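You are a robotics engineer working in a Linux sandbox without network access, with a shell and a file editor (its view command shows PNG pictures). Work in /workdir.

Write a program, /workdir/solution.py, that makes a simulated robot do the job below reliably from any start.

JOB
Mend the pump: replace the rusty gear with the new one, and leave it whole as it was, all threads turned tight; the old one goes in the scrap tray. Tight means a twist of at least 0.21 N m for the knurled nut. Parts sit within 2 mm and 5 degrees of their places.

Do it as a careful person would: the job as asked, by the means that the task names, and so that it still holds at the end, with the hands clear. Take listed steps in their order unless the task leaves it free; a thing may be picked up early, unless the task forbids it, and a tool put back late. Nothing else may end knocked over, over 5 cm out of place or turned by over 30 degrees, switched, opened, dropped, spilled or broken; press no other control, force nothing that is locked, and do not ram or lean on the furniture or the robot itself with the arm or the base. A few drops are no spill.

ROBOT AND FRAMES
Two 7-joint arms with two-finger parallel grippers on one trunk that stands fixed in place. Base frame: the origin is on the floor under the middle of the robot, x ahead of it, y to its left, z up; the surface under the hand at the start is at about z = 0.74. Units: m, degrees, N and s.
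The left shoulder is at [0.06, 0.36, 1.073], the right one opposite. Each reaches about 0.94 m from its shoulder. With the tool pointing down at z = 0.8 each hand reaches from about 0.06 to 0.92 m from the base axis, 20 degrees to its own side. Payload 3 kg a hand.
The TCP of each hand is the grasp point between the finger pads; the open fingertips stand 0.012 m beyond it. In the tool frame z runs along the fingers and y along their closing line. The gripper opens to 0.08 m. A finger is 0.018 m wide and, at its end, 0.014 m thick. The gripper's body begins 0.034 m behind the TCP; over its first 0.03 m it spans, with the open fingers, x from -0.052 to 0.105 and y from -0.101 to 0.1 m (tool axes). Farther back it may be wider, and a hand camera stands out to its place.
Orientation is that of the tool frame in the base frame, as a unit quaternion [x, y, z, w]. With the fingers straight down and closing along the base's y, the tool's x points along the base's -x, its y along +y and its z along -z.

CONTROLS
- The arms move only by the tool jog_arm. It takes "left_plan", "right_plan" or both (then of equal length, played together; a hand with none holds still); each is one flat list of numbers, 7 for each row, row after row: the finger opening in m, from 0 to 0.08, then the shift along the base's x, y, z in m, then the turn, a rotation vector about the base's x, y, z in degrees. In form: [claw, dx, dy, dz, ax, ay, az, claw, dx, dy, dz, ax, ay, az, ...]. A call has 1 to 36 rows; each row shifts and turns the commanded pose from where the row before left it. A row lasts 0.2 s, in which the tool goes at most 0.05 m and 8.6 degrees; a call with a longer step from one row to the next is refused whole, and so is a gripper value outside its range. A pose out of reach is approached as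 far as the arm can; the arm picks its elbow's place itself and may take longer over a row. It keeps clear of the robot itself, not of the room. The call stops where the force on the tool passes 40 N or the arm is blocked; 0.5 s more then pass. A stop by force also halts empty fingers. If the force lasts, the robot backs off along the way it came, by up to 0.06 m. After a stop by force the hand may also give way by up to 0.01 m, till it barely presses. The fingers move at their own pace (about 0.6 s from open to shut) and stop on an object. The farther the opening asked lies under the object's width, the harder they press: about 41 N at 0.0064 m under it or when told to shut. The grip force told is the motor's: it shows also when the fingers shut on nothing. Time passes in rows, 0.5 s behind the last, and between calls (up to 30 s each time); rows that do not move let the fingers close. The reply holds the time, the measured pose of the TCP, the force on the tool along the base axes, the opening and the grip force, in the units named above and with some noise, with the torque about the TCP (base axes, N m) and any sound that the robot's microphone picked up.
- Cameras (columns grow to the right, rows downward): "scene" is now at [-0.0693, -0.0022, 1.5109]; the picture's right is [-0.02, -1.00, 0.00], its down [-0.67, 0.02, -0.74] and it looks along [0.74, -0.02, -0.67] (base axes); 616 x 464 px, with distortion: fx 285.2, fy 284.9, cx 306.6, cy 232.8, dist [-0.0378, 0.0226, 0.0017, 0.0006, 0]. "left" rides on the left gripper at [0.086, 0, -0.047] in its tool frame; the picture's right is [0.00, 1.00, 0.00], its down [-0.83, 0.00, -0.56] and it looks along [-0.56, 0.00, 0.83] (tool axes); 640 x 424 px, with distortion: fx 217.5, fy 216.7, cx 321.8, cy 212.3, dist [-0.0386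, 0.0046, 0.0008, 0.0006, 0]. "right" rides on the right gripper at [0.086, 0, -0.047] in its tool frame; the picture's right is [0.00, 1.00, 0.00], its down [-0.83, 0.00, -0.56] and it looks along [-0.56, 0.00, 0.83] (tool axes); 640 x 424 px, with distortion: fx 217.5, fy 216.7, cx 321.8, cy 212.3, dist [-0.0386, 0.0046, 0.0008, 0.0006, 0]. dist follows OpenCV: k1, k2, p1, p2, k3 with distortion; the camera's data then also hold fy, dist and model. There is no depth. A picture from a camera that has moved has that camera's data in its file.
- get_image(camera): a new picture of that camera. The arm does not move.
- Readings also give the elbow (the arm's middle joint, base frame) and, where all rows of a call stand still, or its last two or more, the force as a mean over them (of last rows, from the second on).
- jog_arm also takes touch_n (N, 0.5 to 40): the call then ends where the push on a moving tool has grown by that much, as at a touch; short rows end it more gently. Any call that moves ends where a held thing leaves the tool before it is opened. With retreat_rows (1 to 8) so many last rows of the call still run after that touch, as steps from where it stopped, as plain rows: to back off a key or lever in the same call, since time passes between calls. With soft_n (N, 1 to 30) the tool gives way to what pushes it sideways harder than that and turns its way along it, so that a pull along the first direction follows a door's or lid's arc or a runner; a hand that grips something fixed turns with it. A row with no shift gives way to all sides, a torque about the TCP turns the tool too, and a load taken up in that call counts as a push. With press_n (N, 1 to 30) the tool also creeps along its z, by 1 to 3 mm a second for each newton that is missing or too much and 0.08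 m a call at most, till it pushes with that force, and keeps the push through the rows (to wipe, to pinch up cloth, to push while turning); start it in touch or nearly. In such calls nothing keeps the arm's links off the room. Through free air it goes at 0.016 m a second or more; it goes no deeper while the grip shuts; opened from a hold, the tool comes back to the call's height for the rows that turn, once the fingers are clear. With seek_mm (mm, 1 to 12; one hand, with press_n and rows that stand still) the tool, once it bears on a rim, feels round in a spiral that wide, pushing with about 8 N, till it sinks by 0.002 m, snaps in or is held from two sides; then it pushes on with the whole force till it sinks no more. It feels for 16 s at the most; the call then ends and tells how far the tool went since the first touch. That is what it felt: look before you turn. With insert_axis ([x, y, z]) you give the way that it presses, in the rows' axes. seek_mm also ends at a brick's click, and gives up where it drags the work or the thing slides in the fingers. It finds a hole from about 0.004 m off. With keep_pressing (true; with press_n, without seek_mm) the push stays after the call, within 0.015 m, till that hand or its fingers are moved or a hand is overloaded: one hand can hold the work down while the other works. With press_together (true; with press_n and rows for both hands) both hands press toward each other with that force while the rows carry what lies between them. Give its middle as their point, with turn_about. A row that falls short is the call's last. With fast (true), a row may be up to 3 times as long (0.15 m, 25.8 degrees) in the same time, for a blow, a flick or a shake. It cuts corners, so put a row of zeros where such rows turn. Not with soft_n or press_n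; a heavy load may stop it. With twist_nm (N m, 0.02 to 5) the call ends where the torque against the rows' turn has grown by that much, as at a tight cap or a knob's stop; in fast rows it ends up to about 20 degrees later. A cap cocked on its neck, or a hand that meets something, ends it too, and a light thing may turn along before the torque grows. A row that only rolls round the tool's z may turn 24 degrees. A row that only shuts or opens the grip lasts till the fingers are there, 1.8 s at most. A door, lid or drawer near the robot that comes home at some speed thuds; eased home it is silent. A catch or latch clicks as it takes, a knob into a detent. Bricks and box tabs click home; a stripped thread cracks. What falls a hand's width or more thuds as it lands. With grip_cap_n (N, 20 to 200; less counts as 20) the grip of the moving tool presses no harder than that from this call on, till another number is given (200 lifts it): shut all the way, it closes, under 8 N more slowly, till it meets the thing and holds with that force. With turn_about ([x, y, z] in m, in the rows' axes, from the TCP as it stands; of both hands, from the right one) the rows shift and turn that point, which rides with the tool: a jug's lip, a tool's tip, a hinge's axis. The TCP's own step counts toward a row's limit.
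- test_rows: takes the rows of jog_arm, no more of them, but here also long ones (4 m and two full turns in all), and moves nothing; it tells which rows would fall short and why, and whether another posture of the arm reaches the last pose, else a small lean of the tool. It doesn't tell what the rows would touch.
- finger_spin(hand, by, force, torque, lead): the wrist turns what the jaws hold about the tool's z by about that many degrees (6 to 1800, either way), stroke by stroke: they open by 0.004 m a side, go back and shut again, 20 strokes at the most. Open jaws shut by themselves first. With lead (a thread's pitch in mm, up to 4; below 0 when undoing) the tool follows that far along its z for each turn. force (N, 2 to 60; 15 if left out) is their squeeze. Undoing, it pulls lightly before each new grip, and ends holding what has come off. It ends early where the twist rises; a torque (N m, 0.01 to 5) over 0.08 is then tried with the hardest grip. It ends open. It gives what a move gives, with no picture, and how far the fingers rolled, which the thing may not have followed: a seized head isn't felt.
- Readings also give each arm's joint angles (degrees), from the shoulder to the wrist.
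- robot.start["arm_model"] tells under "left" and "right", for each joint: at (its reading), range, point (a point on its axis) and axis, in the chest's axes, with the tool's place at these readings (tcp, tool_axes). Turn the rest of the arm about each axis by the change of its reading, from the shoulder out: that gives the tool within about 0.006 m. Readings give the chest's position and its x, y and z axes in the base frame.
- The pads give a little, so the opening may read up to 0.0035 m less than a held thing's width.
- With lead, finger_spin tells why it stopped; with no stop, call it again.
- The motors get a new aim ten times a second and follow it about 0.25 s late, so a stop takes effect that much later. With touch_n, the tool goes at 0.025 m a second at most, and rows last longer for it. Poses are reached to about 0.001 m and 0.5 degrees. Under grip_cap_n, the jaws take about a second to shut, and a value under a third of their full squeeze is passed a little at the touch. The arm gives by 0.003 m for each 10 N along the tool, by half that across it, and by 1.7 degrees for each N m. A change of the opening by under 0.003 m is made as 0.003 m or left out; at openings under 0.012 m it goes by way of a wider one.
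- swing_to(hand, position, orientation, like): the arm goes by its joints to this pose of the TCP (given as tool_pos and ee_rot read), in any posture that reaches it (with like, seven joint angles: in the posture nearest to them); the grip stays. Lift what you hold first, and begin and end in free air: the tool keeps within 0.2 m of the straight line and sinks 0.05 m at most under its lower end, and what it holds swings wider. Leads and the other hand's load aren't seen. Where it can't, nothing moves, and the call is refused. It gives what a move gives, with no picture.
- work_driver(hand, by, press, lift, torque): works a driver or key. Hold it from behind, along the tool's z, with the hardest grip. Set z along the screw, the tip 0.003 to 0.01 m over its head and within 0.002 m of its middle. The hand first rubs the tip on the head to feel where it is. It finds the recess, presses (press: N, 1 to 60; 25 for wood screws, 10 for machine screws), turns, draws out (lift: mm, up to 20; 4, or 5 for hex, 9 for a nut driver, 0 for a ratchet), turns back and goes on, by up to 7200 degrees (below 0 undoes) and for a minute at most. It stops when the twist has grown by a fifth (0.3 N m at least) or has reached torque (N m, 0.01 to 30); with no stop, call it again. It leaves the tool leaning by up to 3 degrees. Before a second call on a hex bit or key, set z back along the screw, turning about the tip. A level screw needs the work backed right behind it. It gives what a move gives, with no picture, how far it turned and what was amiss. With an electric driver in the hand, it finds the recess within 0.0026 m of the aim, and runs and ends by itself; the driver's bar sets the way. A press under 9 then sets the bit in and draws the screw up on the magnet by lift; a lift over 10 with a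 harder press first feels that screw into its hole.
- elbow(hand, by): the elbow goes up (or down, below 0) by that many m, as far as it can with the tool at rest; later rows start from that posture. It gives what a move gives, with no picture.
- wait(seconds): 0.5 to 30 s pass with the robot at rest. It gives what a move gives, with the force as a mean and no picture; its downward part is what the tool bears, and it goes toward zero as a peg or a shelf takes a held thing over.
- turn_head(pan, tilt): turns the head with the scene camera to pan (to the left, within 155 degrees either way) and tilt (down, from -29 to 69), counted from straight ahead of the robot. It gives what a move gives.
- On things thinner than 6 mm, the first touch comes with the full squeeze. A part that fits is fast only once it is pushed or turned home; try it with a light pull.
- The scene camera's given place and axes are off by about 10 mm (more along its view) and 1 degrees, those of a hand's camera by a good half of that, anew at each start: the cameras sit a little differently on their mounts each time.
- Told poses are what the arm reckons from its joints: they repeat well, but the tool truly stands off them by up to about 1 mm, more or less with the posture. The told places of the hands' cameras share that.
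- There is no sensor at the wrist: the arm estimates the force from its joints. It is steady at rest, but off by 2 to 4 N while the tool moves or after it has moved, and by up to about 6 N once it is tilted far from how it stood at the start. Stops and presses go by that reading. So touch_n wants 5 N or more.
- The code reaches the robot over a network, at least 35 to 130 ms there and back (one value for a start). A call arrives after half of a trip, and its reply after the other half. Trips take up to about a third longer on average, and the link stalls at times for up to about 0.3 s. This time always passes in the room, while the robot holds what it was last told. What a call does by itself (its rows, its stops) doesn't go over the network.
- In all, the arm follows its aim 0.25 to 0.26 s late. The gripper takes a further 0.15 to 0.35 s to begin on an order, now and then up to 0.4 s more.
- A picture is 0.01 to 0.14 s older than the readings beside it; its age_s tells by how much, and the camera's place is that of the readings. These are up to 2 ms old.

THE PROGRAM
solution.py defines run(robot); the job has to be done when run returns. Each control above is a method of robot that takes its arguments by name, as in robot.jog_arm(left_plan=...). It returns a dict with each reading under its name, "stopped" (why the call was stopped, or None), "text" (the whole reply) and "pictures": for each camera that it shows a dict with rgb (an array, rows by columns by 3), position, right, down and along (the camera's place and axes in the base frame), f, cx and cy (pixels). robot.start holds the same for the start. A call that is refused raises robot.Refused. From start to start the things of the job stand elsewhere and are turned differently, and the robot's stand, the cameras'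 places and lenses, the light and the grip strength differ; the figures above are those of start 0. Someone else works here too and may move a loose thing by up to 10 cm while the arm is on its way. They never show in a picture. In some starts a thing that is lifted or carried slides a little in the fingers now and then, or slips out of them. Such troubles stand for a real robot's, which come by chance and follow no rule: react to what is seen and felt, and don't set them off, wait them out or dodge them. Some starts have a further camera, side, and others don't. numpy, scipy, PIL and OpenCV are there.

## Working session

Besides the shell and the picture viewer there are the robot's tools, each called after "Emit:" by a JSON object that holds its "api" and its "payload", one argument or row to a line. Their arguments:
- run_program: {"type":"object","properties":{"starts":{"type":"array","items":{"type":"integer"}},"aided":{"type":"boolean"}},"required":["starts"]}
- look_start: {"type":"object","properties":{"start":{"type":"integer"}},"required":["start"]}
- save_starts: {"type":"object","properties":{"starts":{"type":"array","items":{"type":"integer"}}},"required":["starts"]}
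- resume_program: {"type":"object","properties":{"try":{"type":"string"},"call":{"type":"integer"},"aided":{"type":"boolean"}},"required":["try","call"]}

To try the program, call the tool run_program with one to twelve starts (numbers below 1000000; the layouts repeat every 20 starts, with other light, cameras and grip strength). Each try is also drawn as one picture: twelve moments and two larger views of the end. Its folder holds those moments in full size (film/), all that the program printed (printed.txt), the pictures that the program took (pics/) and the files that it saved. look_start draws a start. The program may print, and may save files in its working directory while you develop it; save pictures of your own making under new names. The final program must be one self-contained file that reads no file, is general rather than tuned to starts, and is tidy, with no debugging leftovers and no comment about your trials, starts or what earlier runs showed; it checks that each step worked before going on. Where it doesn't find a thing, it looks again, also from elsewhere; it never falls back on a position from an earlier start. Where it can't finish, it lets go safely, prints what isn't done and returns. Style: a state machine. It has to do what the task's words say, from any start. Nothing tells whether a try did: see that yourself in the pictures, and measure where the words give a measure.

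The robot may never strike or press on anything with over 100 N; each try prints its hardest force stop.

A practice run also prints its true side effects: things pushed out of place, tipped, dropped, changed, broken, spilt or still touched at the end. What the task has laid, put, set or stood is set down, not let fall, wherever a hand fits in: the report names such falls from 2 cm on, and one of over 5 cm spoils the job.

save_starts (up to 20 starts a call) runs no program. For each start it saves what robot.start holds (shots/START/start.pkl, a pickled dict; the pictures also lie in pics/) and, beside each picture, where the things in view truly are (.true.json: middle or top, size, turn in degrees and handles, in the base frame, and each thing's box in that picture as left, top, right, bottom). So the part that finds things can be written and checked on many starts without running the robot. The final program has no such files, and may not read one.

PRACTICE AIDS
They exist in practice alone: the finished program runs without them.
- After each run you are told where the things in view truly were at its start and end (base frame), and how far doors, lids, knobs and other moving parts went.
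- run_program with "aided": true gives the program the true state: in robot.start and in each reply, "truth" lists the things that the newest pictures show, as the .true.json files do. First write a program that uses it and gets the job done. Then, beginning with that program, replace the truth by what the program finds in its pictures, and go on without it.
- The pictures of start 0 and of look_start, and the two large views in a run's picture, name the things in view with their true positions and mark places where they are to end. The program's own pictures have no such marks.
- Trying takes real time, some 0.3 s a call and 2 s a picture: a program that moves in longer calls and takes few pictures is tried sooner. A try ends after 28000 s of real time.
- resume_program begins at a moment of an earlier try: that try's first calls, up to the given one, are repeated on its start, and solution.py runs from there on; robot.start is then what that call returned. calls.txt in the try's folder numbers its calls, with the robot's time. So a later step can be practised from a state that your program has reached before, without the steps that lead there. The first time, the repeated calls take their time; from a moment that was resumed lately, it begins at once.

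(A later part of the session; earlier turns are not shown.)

```bash
cd /workdir; cat > mont.py <<'E'
import sys,cv2,numpy as np
def mont(files,out,cols=3,scale=1.0,crop=None):
    ims=[]
    for f in files:
        im=cv2.imread(f) if isinstance(f,str) else f
        if crop: im=im[crop[1]:crop[3],crop[0]:crop[2]]
        im=cv2.resize(im,None,fx=scale,fy=scale,interpolation=cv2.INTER_CUBIC if scale>1 else cv2.INTER_AREA)
        if isinstance(f,str): cv2.putText(im,f[-32:],(3,12),0,0.4,(0,255,255),1)
        ims.append(im)
    h=max(i.shape[0] for i in ims);w=max(i.shape[1] for i in ims)
    rows=(len(ims)+cols-1)//cols
    o=np.zeros((rows*h,cols*w,3),np.uint8)
    for k,i in enumerate(ims):
        o[k//cols*h:k//cols*h+i.shape[0],k%cols*w:k%cols*w+i.shape[1]]=i
    cv2.imwrite(out,o)
if __name__=='__main__':
    mont(sys.argv[4:],sys.argv[1],int(sys.argv[2]),float(sys.argv[3]))
E
mkdir -p v; python3 mont.py v/a.png 3 1 shots/{1,2,3,4,5,6,7,8,9}/pics/000_scene.png;  python3 mont.py v/b.png 3 1 shots/{1,2,3,4,5,6,7,8,9}/pics/000_right.png; grep -o '"name": "new gear"[^}]*' shots/1/pics/*.true.json
```

```text
shots/1/pics/000_left.true.json:"name": "new gear", "centre": [0.666, -0.258, 0.762], "size": [0.045, 0.045, 0.055], "yaw": 86.0, "tilt": 90, "foot_top_z": [0.73, 0.793], "box": [15, 155, 48, 187]
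shots/1/pics/000_right.true.json:"name": "new gear", "centre": [0.666, -0.258, 0.762], "size": [0.045, 0.045, 0.055], "yaw": 86.0, "tilt": 90, "foot_top_z": [0.73, 0.793], "box": [315, 192, 336, 217]
shots/1/pics/000_scene.true.json:"name": "new gear", "centre": [0.666, -0.258, 0.762], "size": [0.045, 0.045, 0.055], "yaw": 86.0, "tilt": 90, "foot_top_z": [0.73, 0.793], "box": [245, 258, 261, 273]
shots/1/pics/000_side.true.json:"name": "new gear", "centre": [0.666, -0.258, 0.762], "size": [0.045, 0.045, 0.055], "yaw": 86.0, "tilt": 90, "foot_top_z": [0.73, 0.793], "box": [290, 277, 304, 291]
```

View /workdir/v/a.png

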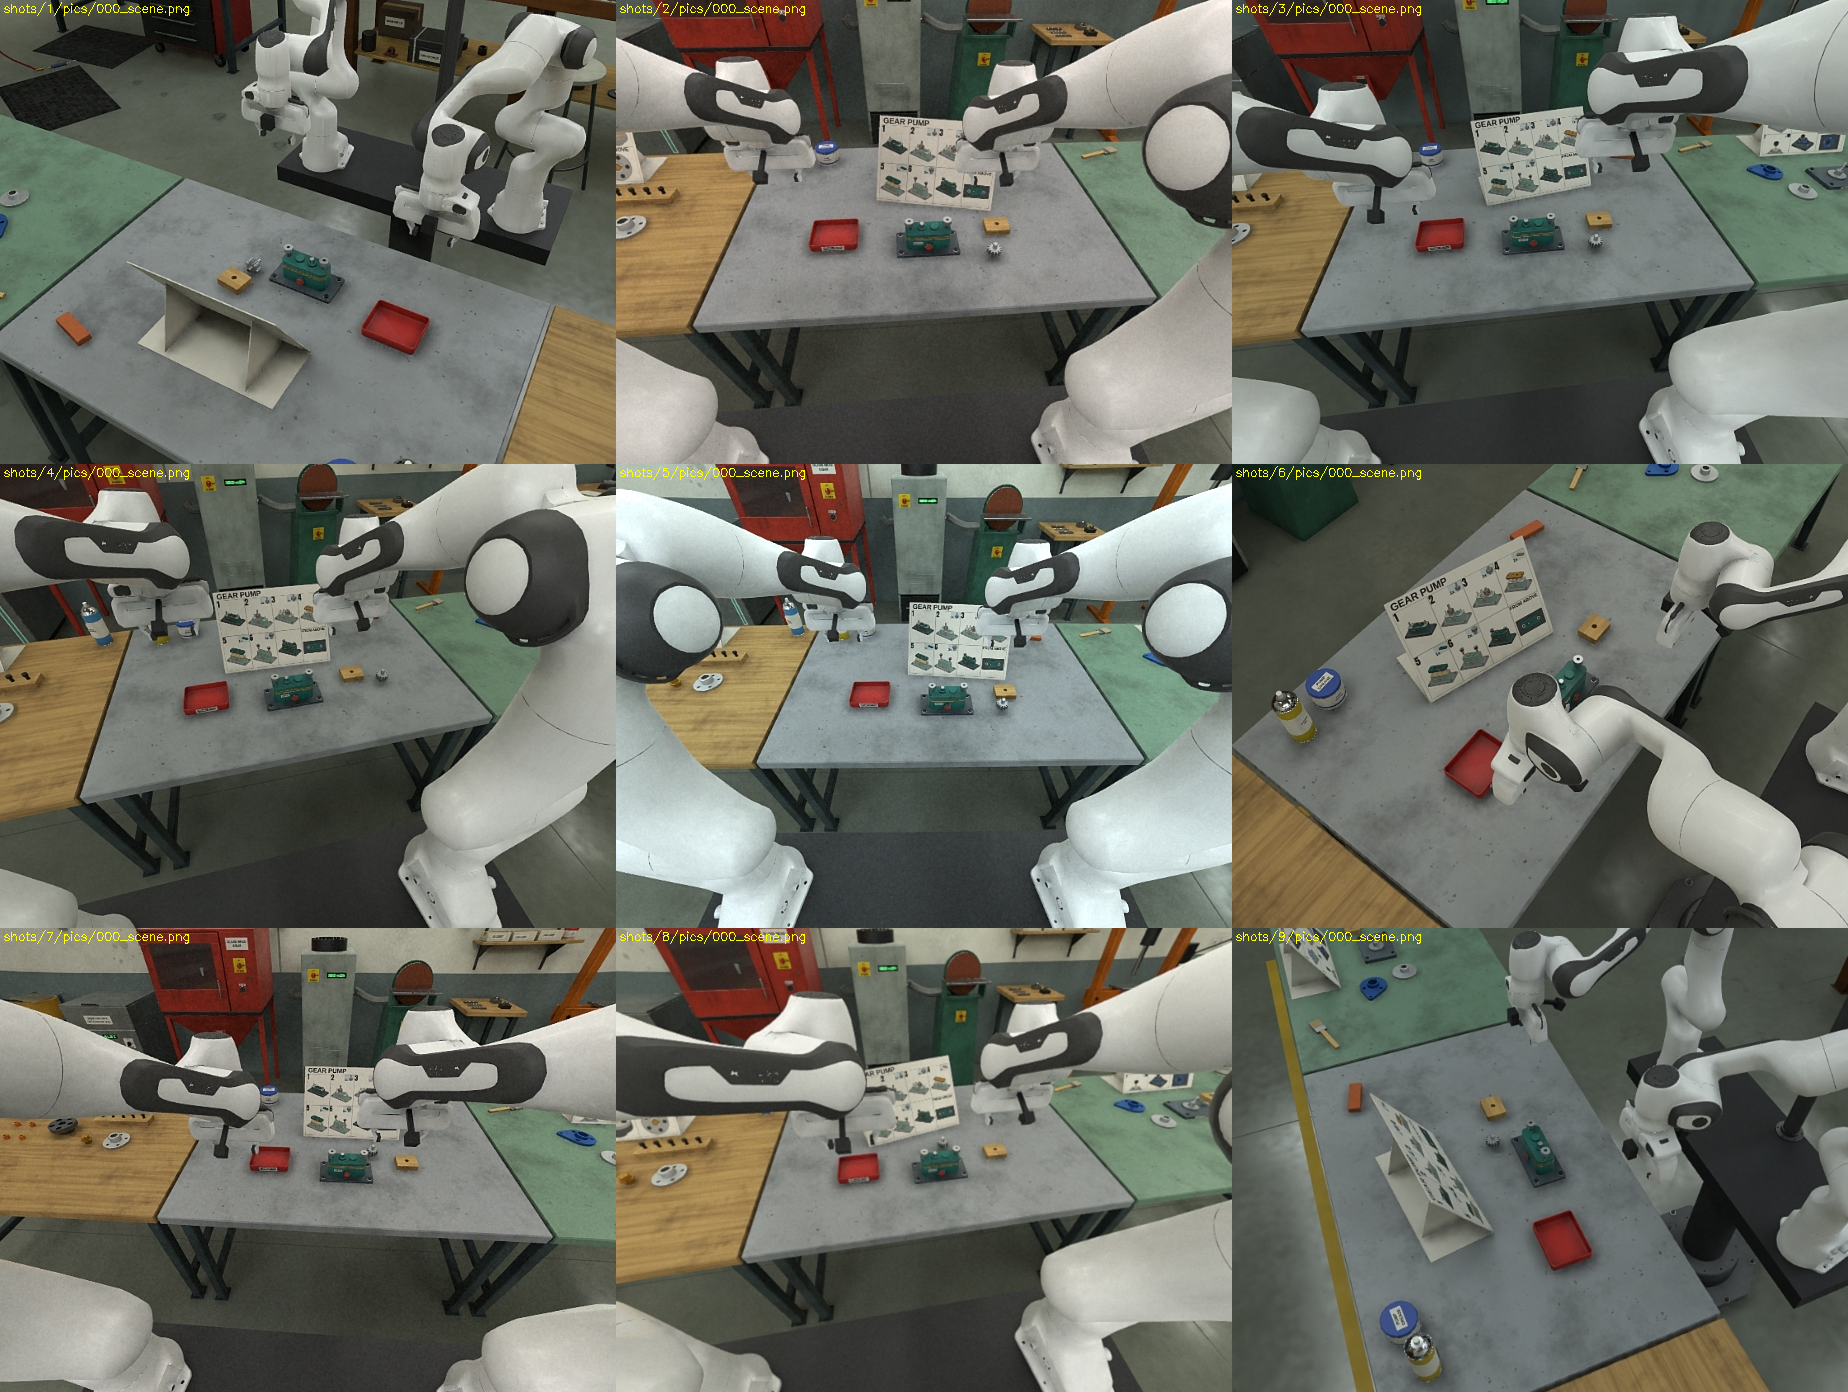

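View /workdir/v/b.png

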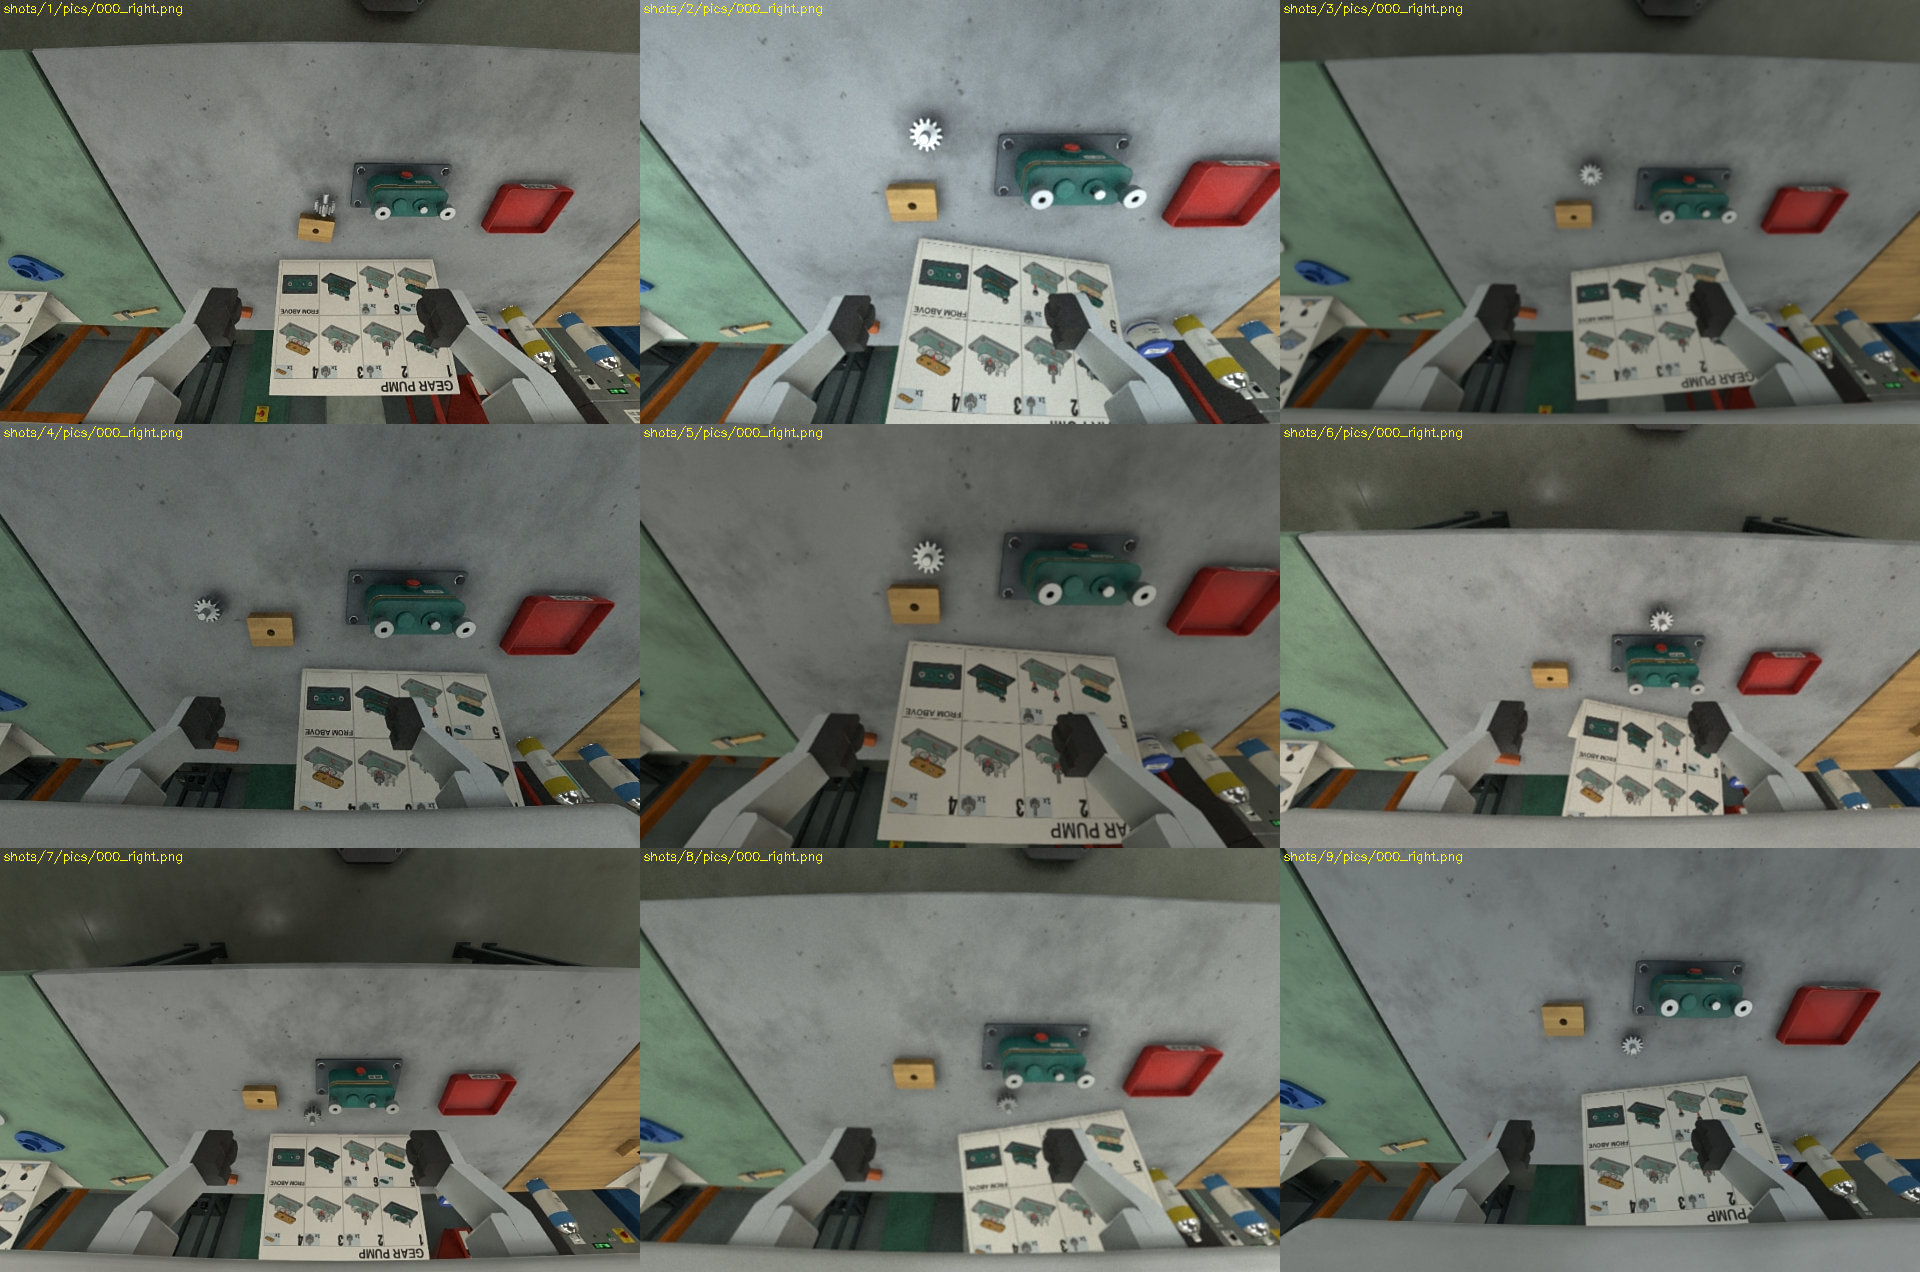

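```bash
cd /workdir; cat > lib0.py <<'E'
import numpy as np, math, pickle
from scipy.spatial.transform import Rotation as Rot
DOWN = Rot.from_quat([0,1,0,0])
def ori(yaw=0,pitch=0,roll=0):
    # pitch>0: fingers lean to point forward (+x)
    return Rot.from_euler('z',yaw,degrees=True)*Rot.from_euler('y',-pitch,degrees=True)*Rot.from_euler('x',roll,degrees=True)*DOWN
class Arm:
    def __init__(s,robot,hand):
        s.r=robot; s.h=hand; s.last=robot.start; s.claw=0.08
        s.sync()
        s.claw=min(0.08,s.last[hand+'_finger_gap']+0.0001) if s.last[hand+'_gripper_force']<3 else 0.0
    def sync(s):
        s.p=np.array(s.last[s.h+'_tool_pos']); s.R=Rot.from_quat(s.last[s.h+'_ee_rot'])
    @property
    def pos(s): return np.array(s.last[s.h+'_tool_pos'])
    @property
    def rot(s): return Rot.from_quat(s.last[s.h+'_ee_rot'])
    @property
    def F(s): return np.array(s.last[s.h+'_contact_force'])
    @property
    def gap(s): return s.last[s.h+'_finger_gap']
    def show(s,tag=''):
        l=s.last;h=s.h
        e=(s.rot*DOWN.inv()).as_euler('xyz',degrees=True).round(1)
        print(f"[{tag}] t={l['time']} p={l[h+'_tool_pos']} e={e} F={l[h+'_contact_force']} T={l[h+'_wrist_torque']} gap={l[h+'_finger_gap']} gf={l[h+'_gripper_force']} stop={l['stopped']}")
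        extra=[x for x in l['text'].split('\n') if not x.startswith(('time','left_','right_','chest','head pan'))]
        if extra: print('     ',' | '.join(extra)[:600])
    def jog(s,rows,**kw):
        s.last=s.r.jog_arm(**{s.h+'_plan':[float(x) for r in rows for x in r]},**kw); return s.last
    def go(s,p=None,R=None,claw=None,step=0.04,turn=8,**kw):
        s.sync()
        p=s.p if p is None else np.array(p,float); R=s.R if R is None else R
        if claw is not None: s.claw=claw
        d=p-s.p; w=(R*s.R.inv()).as_rotvec(degrees=True)
        n=max(1,math.ceil(np.linalg.norm(d)/step),math.ceil(np.linalg.norm(w)/turn))
        row=[s.claw,*(d/n),*(w/n)]
        while n>0:
            k=min(n,36); s.jog([row]*k,**kw); n-=k
            if s.last['stopped']: break
        return s.last
    def grip(s,claw,**kw):
        s.claw=claw; return s.jog([[claw,0,0,0,0,0,0]],**kw)
    def pic(s,name=None,cam=None):
        r=s.r.get_image(camera=cam or s.h)
        p=r['pictures'][cam or s.h]
        if name: pickle.dump(r,open(name+'.pkl','wb'))
        return r
def things(r,name): return [t for t in r['truth'] if t['name']==name]
E
cat > t1.py <<'E'
def run(robot):
    print(robot.start.keys()); print(robot.start['truth'])
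    a=Arm(robot,'right')
    a.go([0.70,-0.1,1.03],ori(0,25)); a.show('leaf'); print(a.last.keys(), list(a.last['pictures'])); print(a.last['text'])
    r=a.pic(); print(r['text']); print(r.keys()); print(r['truth'])
    a.go([0.78,-0.06,0.98],ori(0,30)); a.show('leaf'); a.pic()
    a.go([0.78,0.08,0.98],ori(0,30)); a.show('leaf'); a.pic()
    a.go([0.72,0.0,0.92],ori(0,0)); a.show('pump'); a.pic()
    a.go([0.66,0.0,0.90],ori(0,0)); a.show('pump'); a.pic()
    a.go([0.62,0.0,0.82],ori(0,20)); a.show('pump'); a.pic()
    a.go([0.62,0.0,0.92],ori(0,0)); a.show('pump')
    a.go([0.74,-0.345,0.92],ori(0,0)); a.show('gear')
    a.go([0.74,-0.345,0.83],ori(0,0)); a.show('gear'); a.pic()
    a.go([0.69,-0.345,0.80],ori(0,20)); a.show('gear'); a.pic()
E
cat lib0.py t1.py > solution.py
```

```text
(no output)
```

Emit:
{"api": "run_program", "payload": {
  "starts": [0],
  "aided": true
}}

```text
start 0: the program ran to its end; ended at 15 s after 18 calls; force stops 0; side effects: gp idler is still touched; picture: runs/002_start0/film.png
truly, at the start (base frame, m): drive gear middle [0.73, 0.019, 0.798], turned -90.0 degrees; new gear middle [0.75, -0.345, 0.767], turned -123.0 degrees; wear plate middle [0.73, 0.0, 0.798], turned -90.0 degrees; pump cover middle [0.73, 0.0, 0.813], turned -90.0 degrees; knurled nut middle [0.73, 0.058, 0.832], turned -90.0 degrees; knurled nut middle [0.73, -0.058, 0.832], turned -90.0 degrees; scrap top [0.78, 0.3, 0.744], turned -90.0 degrees; gear block middle [0.79, -0.24, 0.752], turned -90.0 degrees; scrap tray middle [0.78, 0.3, 0.755], turned -90.0 degrees
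truly, at the end (base frame, m): drive gear middle [0.73, 0.019, 0.798], turned -90.0 degrees; new gear middle [0.669, -0.388, 0.764], turned -116.0 degrees; wear plate middle [0.73, 0.0, 0.798], turned -90.0 degrees; pump cover middle [0.73, 0.0, 0.813], turned -90.0 degrees; knurled nut middle [0.73, 0.058, 0.832], turned -90.0 degrees; knurled nut middle [0.73, -0.058, 0.832], turned -90.0 degrees; scrap top [0.78, 0.3, 0.744], turned -90.0 degrees; gear block middle [0.79, -0.24, 0.752], turned -90.0 degrees; scrap tray middle [0.78, 0.3, 0.755], turned -90.0 degrees
: 0, 'foot_top_z': [0.816, 0.848]}, {'name': 'knurled nut', 'centre': [0.73, -0.058, 0.832], 'size': [0.028, 0.028, 0.032], 'yaw': -90.0, 'tilt': 0, 'foot_top_z': [0.816, 0.848]}, {'name': 'scrap', 'top': [0.78, 0.3, 0.744], 'size': [0.14, 0.11], 'yaw': -90.0}, {'name': 'gear block', 'centre': [0.79, -0.24, 0.752], 'size': [0.082, 0.064, 0.024], 'yaw': -90.0, 'tilt': 0, 'foot_top_z': [0.74, 0.764]}, {'name': 'scrap tray', 'centre': [0.78, 0.3, 0.755], 'size': [0.15, 0.12, 0.03], 'yaw': -90.0, 'tilt': 0, 'foot_top_z': [0.74, 0.77]}, {'name': 'gear pump leaflet', 'centre': [1.041, 0.025, 0.873], 'size': [0.42, 0.193, 0.265], 'yaw': -106.0, 'tilt': 0, 'foot_top_z': [0.74, 1.005]}]
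[leaf] t=2.7 p=[0.7795, -0.0604, 0.9803] e=[ -0.3 -30.    0.2] F=[-0.3, 2.1, 0.7] T=[-0.34, -0.15, -0.09] gap=0.0799 gf=0.1 stop=None
      right joints allow a turn about the tool's z of: [120.0, -270.0]
[leaf] t=4.3 p=[0.7801, 0.0801, 0.9787] e=[  0.1 -30.   -0. ] F=[-0.7, 0.6, -1.0] T=[-0.22, -0.35, 0.02] gap=0.0799 gf=0.1 stop=None
      right joints allow a turn about the tool's z of: [90.0, -270.0]
[pump] t=6.0 p=[0.7201, -0.0001, 0.9201] e=[ 0.1 -0.3  0.2] F=[-0.7, 1.1, -0.2] T=[-0.04, -0.06, 0.06] gap=0.0799 gf=0.1 stop=None
      right joints allow a turn about the tool's z of: [100.0, -260.0]
[pump] t=7.1 p=[0.6599, 0.0003, 0.899] e=[0.  0.1 0.1] F=[-0.8, 1.0, 0.3] T=[-0.01, -0.12, 0.15] gap=0.0799 gf=0.1 stop=None
      right joints allow a turn about the tool's z of: [110.0, -270.0]
[pump] t=8.4 p=[0.6205, -0.0001, 0.8211] e=[ -0.1 -19.8  -0.2] F=[-0.4, 0.9, 0.4] T=[-0.05, -0.16, -0.18] gap=0.0799 gf=0.1 stop=None
      right joints allow a turn about the tool's z of: [120.0, -290.0]
[pump] t=9.7 p=[0.6196, -0.0005, 0.9201] e=[ 0.1 -0.1 -0.2] F=[0.0, 1.1, -1.5] T=[0.02, -0.11, -0.06] gap=0.0799 gf=0.1 stop=None
      right joints allow a turn about the tool's z of: [90.0, -270.0]
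[gear] t=12.3 p=[0.7397, -0.3442, 0.9193] e=[ 0.2  0.  -0.1] F=[0.2, 2.0, -0.7] T=[-0.1, -0.13, 0.05] gap=0.0799 gf=0.1 stop=None
      right joints allow a turn about the tool's z of: [140.0, -240.0]
[gear] t=13.5 p=[0.74, -0.3451, 0.831] e=[-0.5  0.2  0.5] F=[-0.1, 2.2, 0.4] T=[-0.09, -0.01, 0.0] gap=0.0799 gf=0.0 stop=None
      right joints allow a turn about the tool's z of: [140.0, -240.0]
[gear] t=15.0 p=[0.6895, -0.3454, 0.8] e=[  0.2 -20.4  -0.3] F=[-0.8, 1.1, 0.2] T=[-0.15, -0.22, -0.03] gap=0.0799 gf=0.0 stop=None
      right joints allow a turn about the tool's z of: [170.0, -260.0]
```

```bash
cd /workdir; ls runs/002_start0 runs/002_start0/pics runs/002_start0/film; cat runs/002_start0/calls.txt | cut -c1-200; cut -c1-400 runs/002_start0/printed.txt | head -60
```

```text
runs/002_start0:
calls.txt
film
film.png
pics
printed.txt
solution.py

runs/002_start0/film:
00_0s.png
01_0s.png
02_6s.png
03_6s.png
04_6s.png
05_6s.png
06_12s.png
07_12s.png
08_12s.png
09_12s.png
10_15s.png
11_15s.png

runs/002_start0/pics:
000_left.json
000_left.png
000_right.json
000_right.png
000_scene.json
000_scene.png
002_right.json
002_right.png
004_right.json
004_right.png
006_right.json
006_right.png
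009_right.json
009_right.png
011_right.json
011_right.png
013_right.json
013_right.png
018_right.json
018_right.png
020_right.json
020_right.png
1 1.4 s jog_arm
2 1.5 s get_image
3 2.7 s jog_arm
4 2.8 s get_image
5 4.3 s jog_arm
6 4.4 s get_image
7 6.0 s jog_arm
8 6.1 s get_image
9 7.1 s jog_arm
10 7.2 s get_image
11 8.4 s jog_arm
12 8.5 s get_image
13 9.7 s jog_arm
14 12.3 s jog_arm
15 13.5 s jog_arm
16 13.6 s get_image
17 15.0 s jog_arm
18 15.1 s get_image
dict_keys(['stopped', 'text', 'time', 'left_tool_pos', 'left_ee_rot', 'left_contact_force', 'left_wrist_torque', 'left_finger_gap', 'left_gripper_force', 'left_joint angles', 'left_elbow', 'right_tool_pos', 'right_ee_rot', 'right_contact_force', 'right_wrist_torque', 'right_finger_gap', 'right_gripper_force', 'right_joint angles', 'right_elbow', 'chest position', 'chest axes', 'head pan, tilt', 't
[{'name': 'drive gear', 'centre': [0.73, 0.019, 0.798], 'size': [0.045, 0.045, 0.079], 'yaw': -90.0, 'tilt': 0, 'foot_top_z': [0.759, 0.838]}, {'name': 'new gear', 'centre': [0.75, -0.345, 0.767], 'size': [0.045, 0.045, 0.055], 'yaw': -123.0, 'tilt': 0, 'foot_top_z': [0.74, 0.795]}, {'name': 'wear plate', 'centre': [0.73, 0.0, 0.798], 'size': [0.14, 0.058, 0.008], 'yaw': -90.0, 'tilt': 0, 'foot_to
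[leaf] t=1.4 p=[0.6999, -0.0996, 1.0308] e=[  0.2 -24.8  -0.2] F=[-1.5, 0.5, -1.6] T=[-0.2, -0.34, 0.01] gap=0.0799 gf=0.2 stop=None
      right joints allow a turn about the tool's z of: [130.0, -260.0]
dict_keys(['stopped', 'text', 'time', 'left_tool_pos', 'left_ee_rot', 'left_contact_force', 'left_wrist_torque', 'left_finger_gap', 'left_gripper_force', 'left_joint angles', 'left_elbow', 'right_tool_pos', 'right_ee_rot', 'right_contact_force', 'right_wrist_torque', 'right_finger_gap', 'right_gripper_force', 'right_joint angles', 'right_elbow', "right joints allow a turn about the tool's z of", '
time: 1.4
left_tool_pos: [0.5113, 0.3109, 1.036]
left_ee_rot: [0.0, 1.0, 0.0, 0.0]
left_contact_force: [-1.0, -0.5, 0.6]
left_wrist_torque: [-0.01, 0.0, -0.05]
left_finger_gap: 0.0799
left_gripper_force: 0.1
left_joint angles: [1.5, -13.6, 4.6, 139.2, 1.3, 54.4, 5.2]
left_elbow: [0.065, 0.353, 1.3989]
right_tool_pos: [0.6999, -0.0996, 1.0308]
right_ee_rot: [0.001, 0.977, 0.001, 0.215]
right_contact_force: [-1.5, 0.5, -1.6]
right_wrist_torque: [-0.2, -0.34, 0.01]
right_finger_gap: 0.0799
right_gripper_force: 0.2
right_joint angles: [19.8, 17.4, 3.5, 108.8, -19.7, 32.2, 37.7]
right_elbow: [0.2211, -0.297, 1.3498]
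right joints allow a turn about the tool's z of: [130.0, -260.0]
chest position: [-0.0001, -0.0002, 1.073]
chest axes: [[1.0, 0.0, 0.0], [0.0, 1.0, 0.0001], [0.0, -0.0001, 1.0]]
head pan, tilt: [-1.3, 42.2]
taken
dict_keys(['stopped', 'text', 'taken', 'truth', 'pictures'])
[{'name': 'drive gear', 'centre': [0.73, 0.019, 0.798], 'size': [0.045, 0.045, 0.079], 'yaw': -90.0, 'tilt': 0, 'foot_top_z': [0.759, 0.838]}, {'name': 'new gear', 'centre': [0.75, -0.345, 0.767], 'size': [0.045, 0.045, 0.055], 'yaw': -123.0, 'tilt': 0, 'foot_top_z': [0.74, 0.795]}, {'name': 'wear plate', 'centre': [0.73, 0.0, 0.798], 'size': [0.14, 0.058, 0.008], 'yaw': -90.0, 'tilt': 0, 'foot_to
[leaf] t=2.7 p=[0.7795, -0.0604, 0.9803] e=[ -0.3 -30.    0.2] F=[-0.3, 2.1, 0.7] T=[-0.34, -0.15, -0.09] gap=0.0799 gf=0.1 stop=None
      right joints allow a turn about the tool's z of: [120.0, -270.0]
[leaf] t=4.3 p=[0.7801, 0.0801, 0.9787] e=[  0.1 -30.   -0. ] F=[-0.7, 0.6, -1.0] T=[-0.22, -0.35, 0.02] gap=0.0799 gf=0.1 stop=None
      right joints allow a turn about the tool's z of: [90.0, -270.0]
[pump] t=6.0 p=[0.7201, -0.0001, 0.9201] e=[ 0.1 -0.3  0.2] F=[-0.7, 1.1, -0.2] T=[-0.04, -0.06, 0.06] gap=0.0799 gf=0.1 stop=None
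      right joints allow a turn about the tool's z of: [100.0, -260.0]
[pump] t=7.1 p=[0.6599, 0.0003, 0.899] e=[0.  0.1 0.1] F=[-0.8, 1.0, 0.3] T=[-0.01, -0.12, 0.15] gap=0.0799 gf=0.1 stop=None
      right joints allow a turn about the tool's z of: [110.0, -270.0]
[pump] t=8.4 p=[0.6205, -0.0001, 0.8211] e=[ -0.1 -19.8  -0.2] F=[-0.4, 0.9, 0.4] T=[-0.05, -0.16, -0.18] gap=0.0799 gf=0.1 stop=None
      right joints allow a turn about the tool's z of: [120.0, -290.0]
[pump] t=9.7 p=[0.6196, -0.0005, 0.9201] e=[ 0.1 -0.1 -0.2] F=[0.0, 1.1, -1.5] T=[0.02, -0.11, -0.06] gap=0.0799 gf=0.1 stop=None
      right joints allow a turn about the tool's z of: [90.0, -270.0]
[gear] t=12.3 p=[0.7397, -0.3442, 0.9193] e=[ 0.2  0.  -0.1] F=[0.2, 2.0, -0.7] T=[-0.1, -0.13, 0.05] gap=0.0799 gf=0.1 stop=None
      right joints allow a turn about the tool's z of: [140.0, -240.0]
[gear] t=13.5 p=[0.74, -0.3451, 0.831] e=[-0.5  0.2  0.5] F=[-0.1, 2.2, 0.4] T=[-0.09, -0.01, 0.0] gap=0.0799 gf=0.0 stop=None
      right joints allow a turn about the tool's z of: [140.0, -240.0]
[gear] t=15.0 p=[0.6895, -0.3454, 0.8] e=[  0.2 -20.4  -0.3] F=[-0.8, 1.1, 0.2] T=[-0.15, -0.22, -0.03] gap=0.0799 gf=0.0 stop=None
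      right joints allow a turn about the tool's z of: [170.0, -260.0]
```

View /workdir/runs/002_start0/film.png

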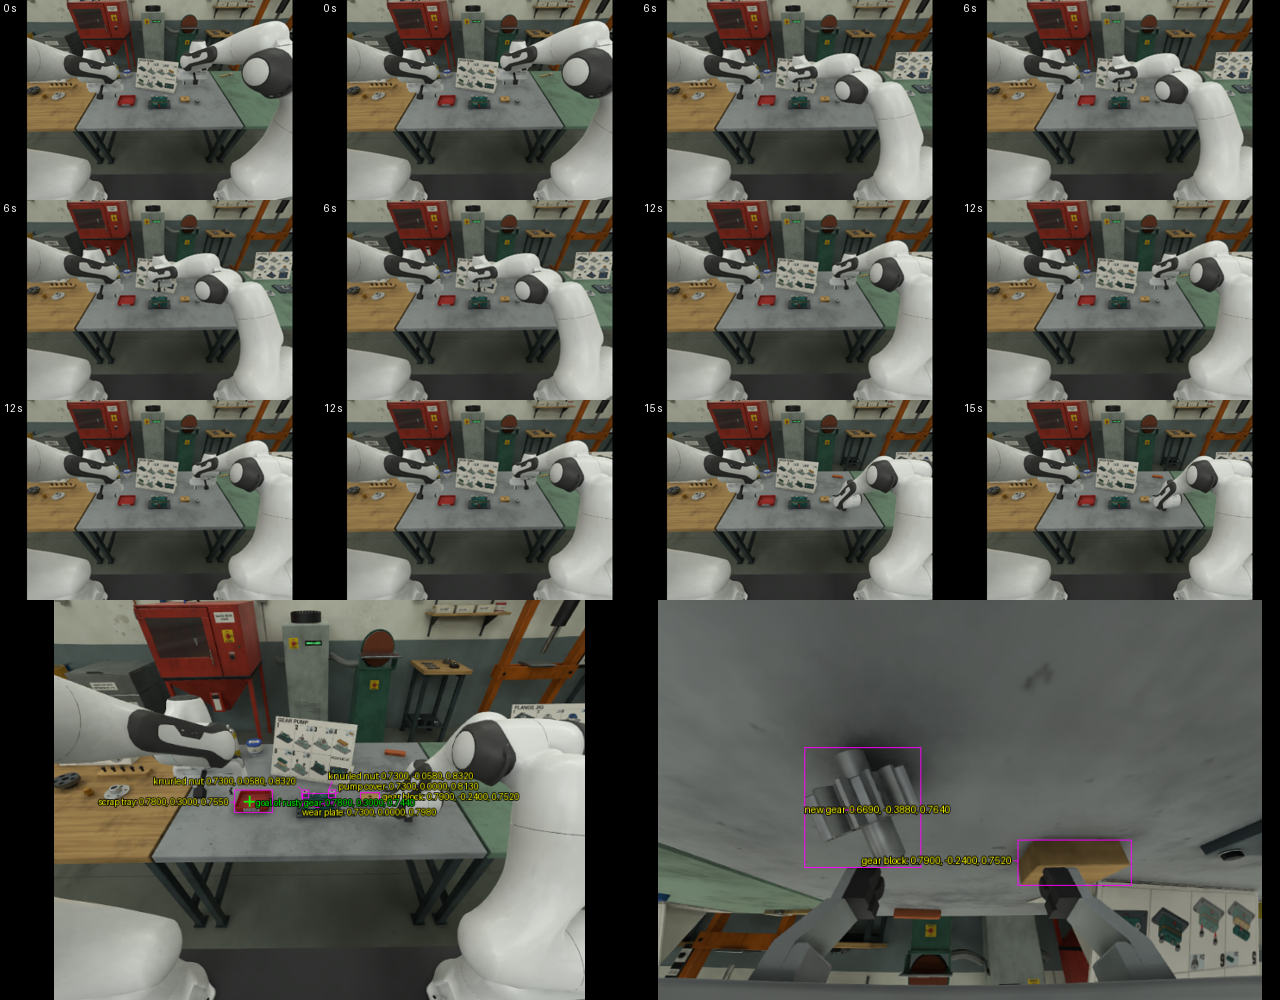

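```bash
cd /workdir; python3 - <<'E'
import cv2
from mont import mont
p='runs/002_start0/pics/'
ims=[cv2.rotate(cv2.imread(p+f'{n}_right.png'),cv2.ROTATE_180) for n in ('004','006')]
mont(ims,'v/a.png',1,2.0)
ims=[cv2.rotate(cv2.imread(p+f'{n}_right.png'),cv2.ROTATE_180) for n in ('009','011','013','018')]
mont(ims,'v/b.png',2,1.5)
E
```

```text
(no output)
```

View /workdir/v/a.png

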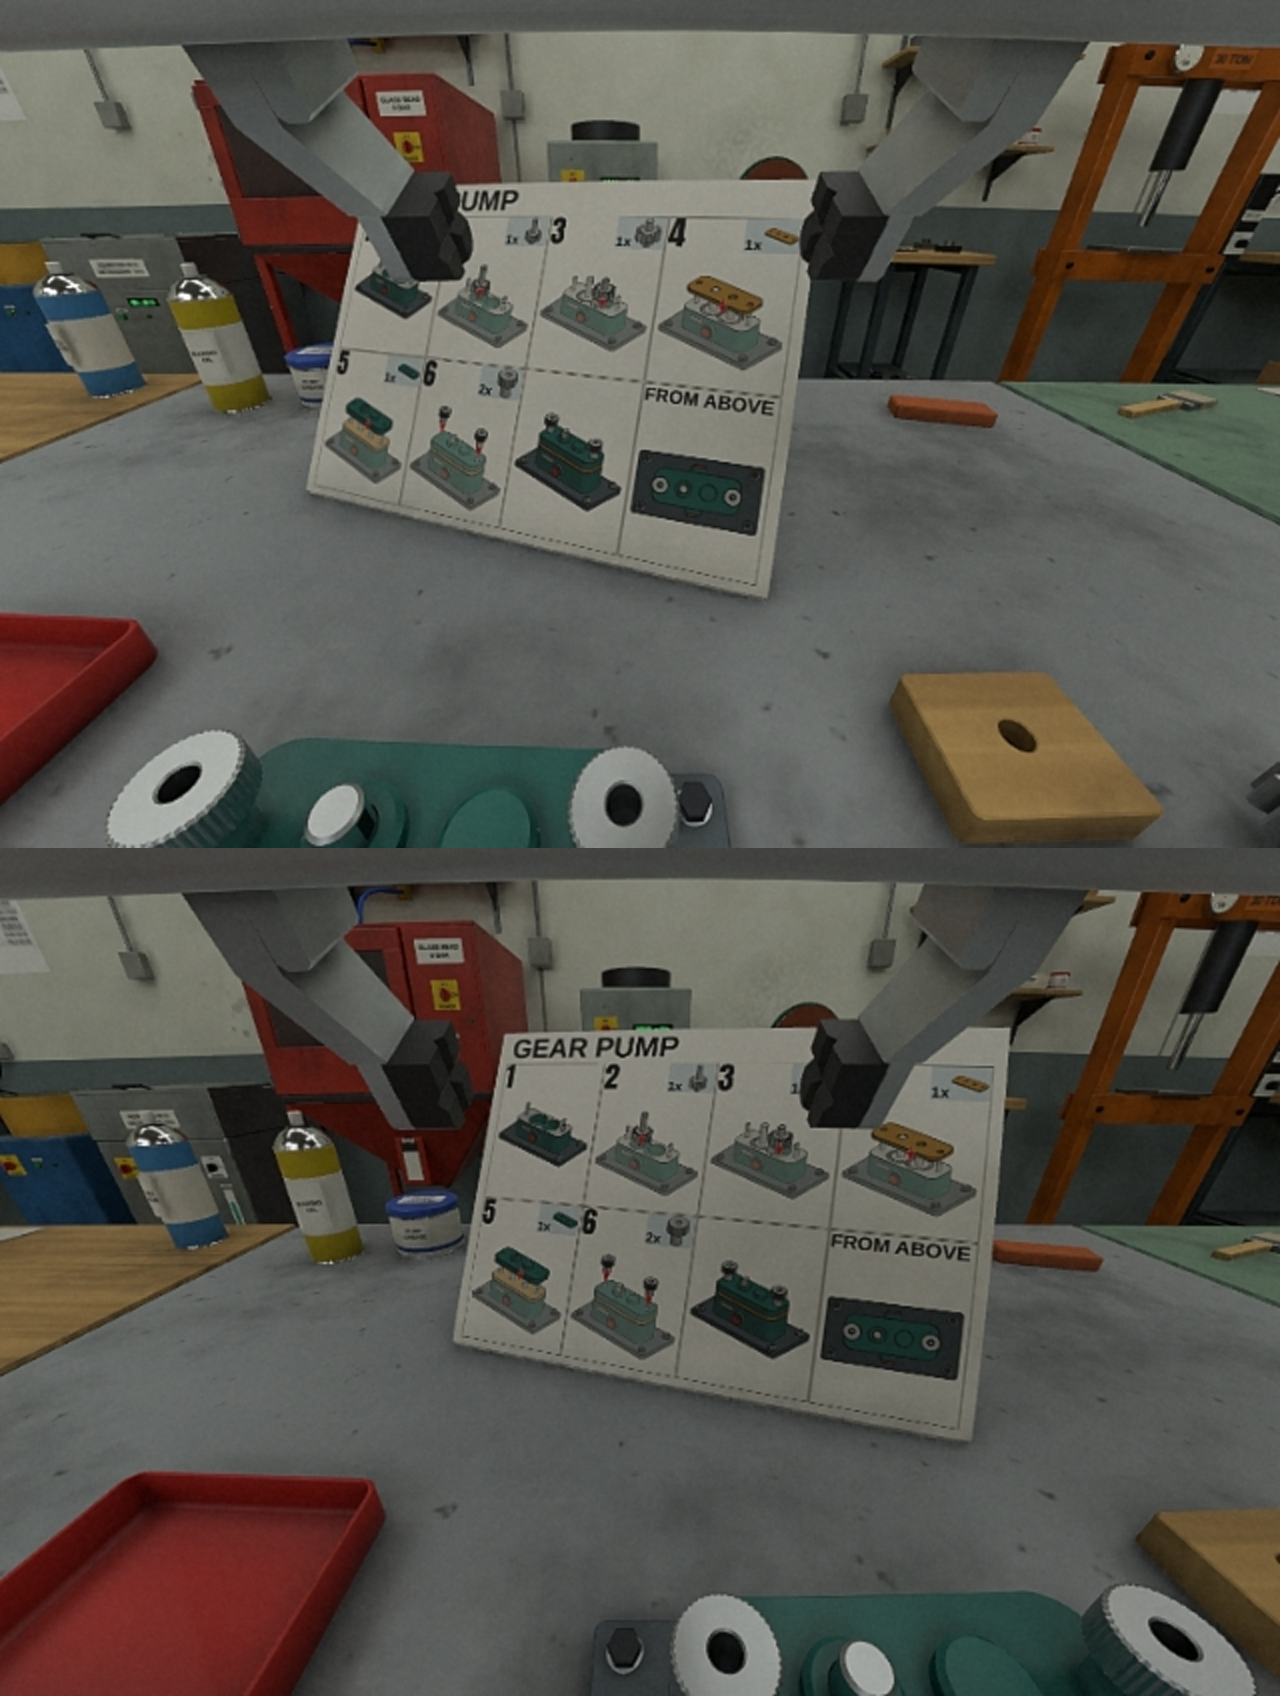

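View /workdir/v/b.png

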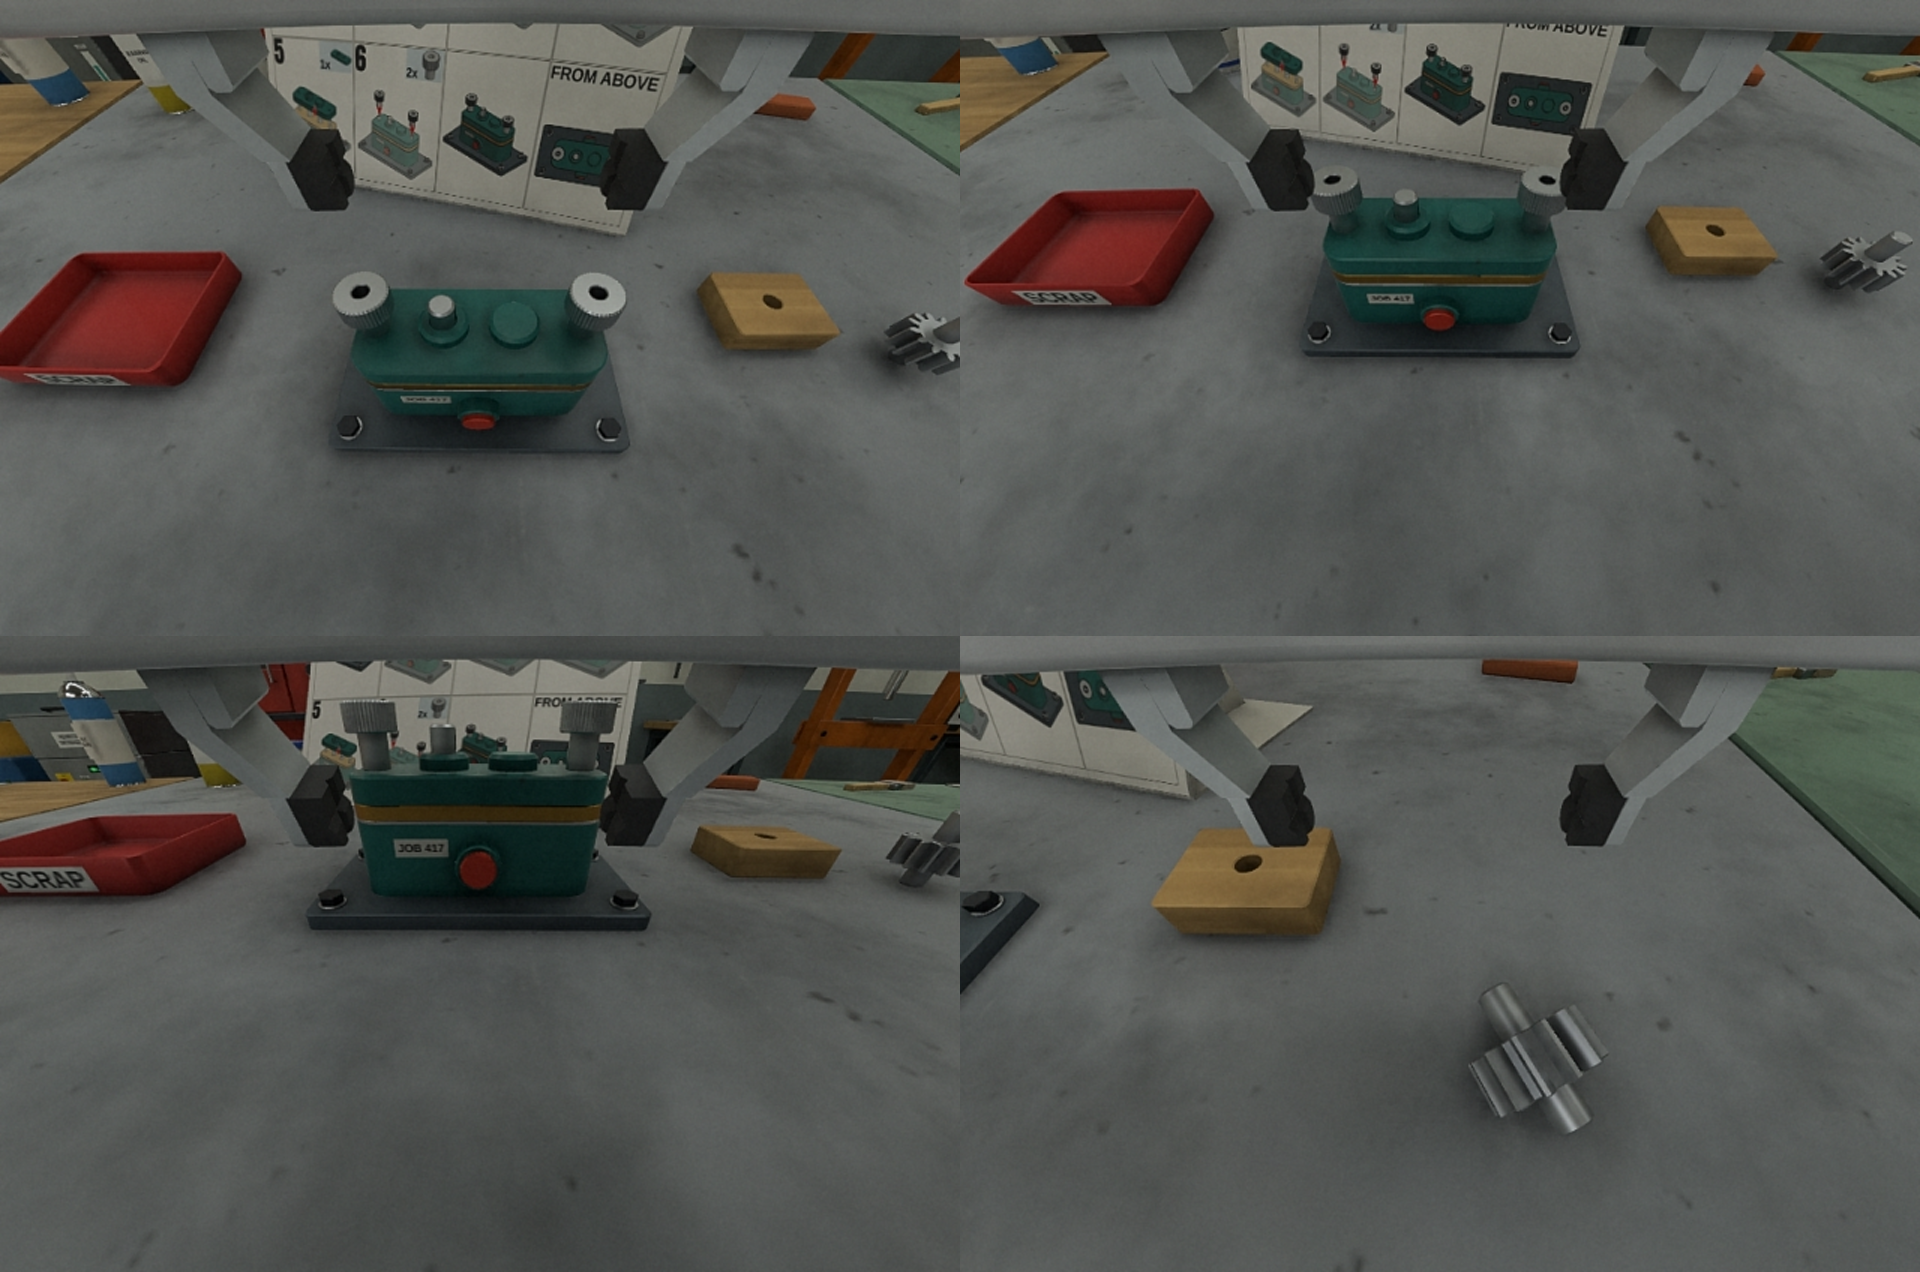

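```bash
cd /workdir; cat > t1.py <<'E'
def run(robot):
    a=Arm(robot,'right'); b=Arm(robot,'left')
    c=np.array(things(robot.start,'pump cover')[0]['centre'])
    n=c+[0,-0.058,0]
    a.go([n[0],n[1],0.90],ori(0,0),claw=0.045); a.show('above')
    a.go([n[0],n[1],0.845],ori(0,0),step=0.02); a.show('at'); a.pic()
    b.go([n[0]-0.03,n[1]+0.30,0.93],ori(-90,0)); b.go([n[0],n[1]+0.22,0.86],ori(-90,40)); b.show('look'); b.pic()
    a.grip(0.0,grip_cap_n=30); a.show('grip')
    a.pic()
    for i in range(4):
        a.last=robot.finger_spin(hand='right',by=-720,force=20,torque=1.0,lead=-1.25); a.show('spin')
        r=a.pic(); b.pic(); print(things(r,'knurled nut'))
        if a.last['right_gripper_force']>3: break
E
cat lib0.py t1.py > solution.py
```

```text
(no output)
```

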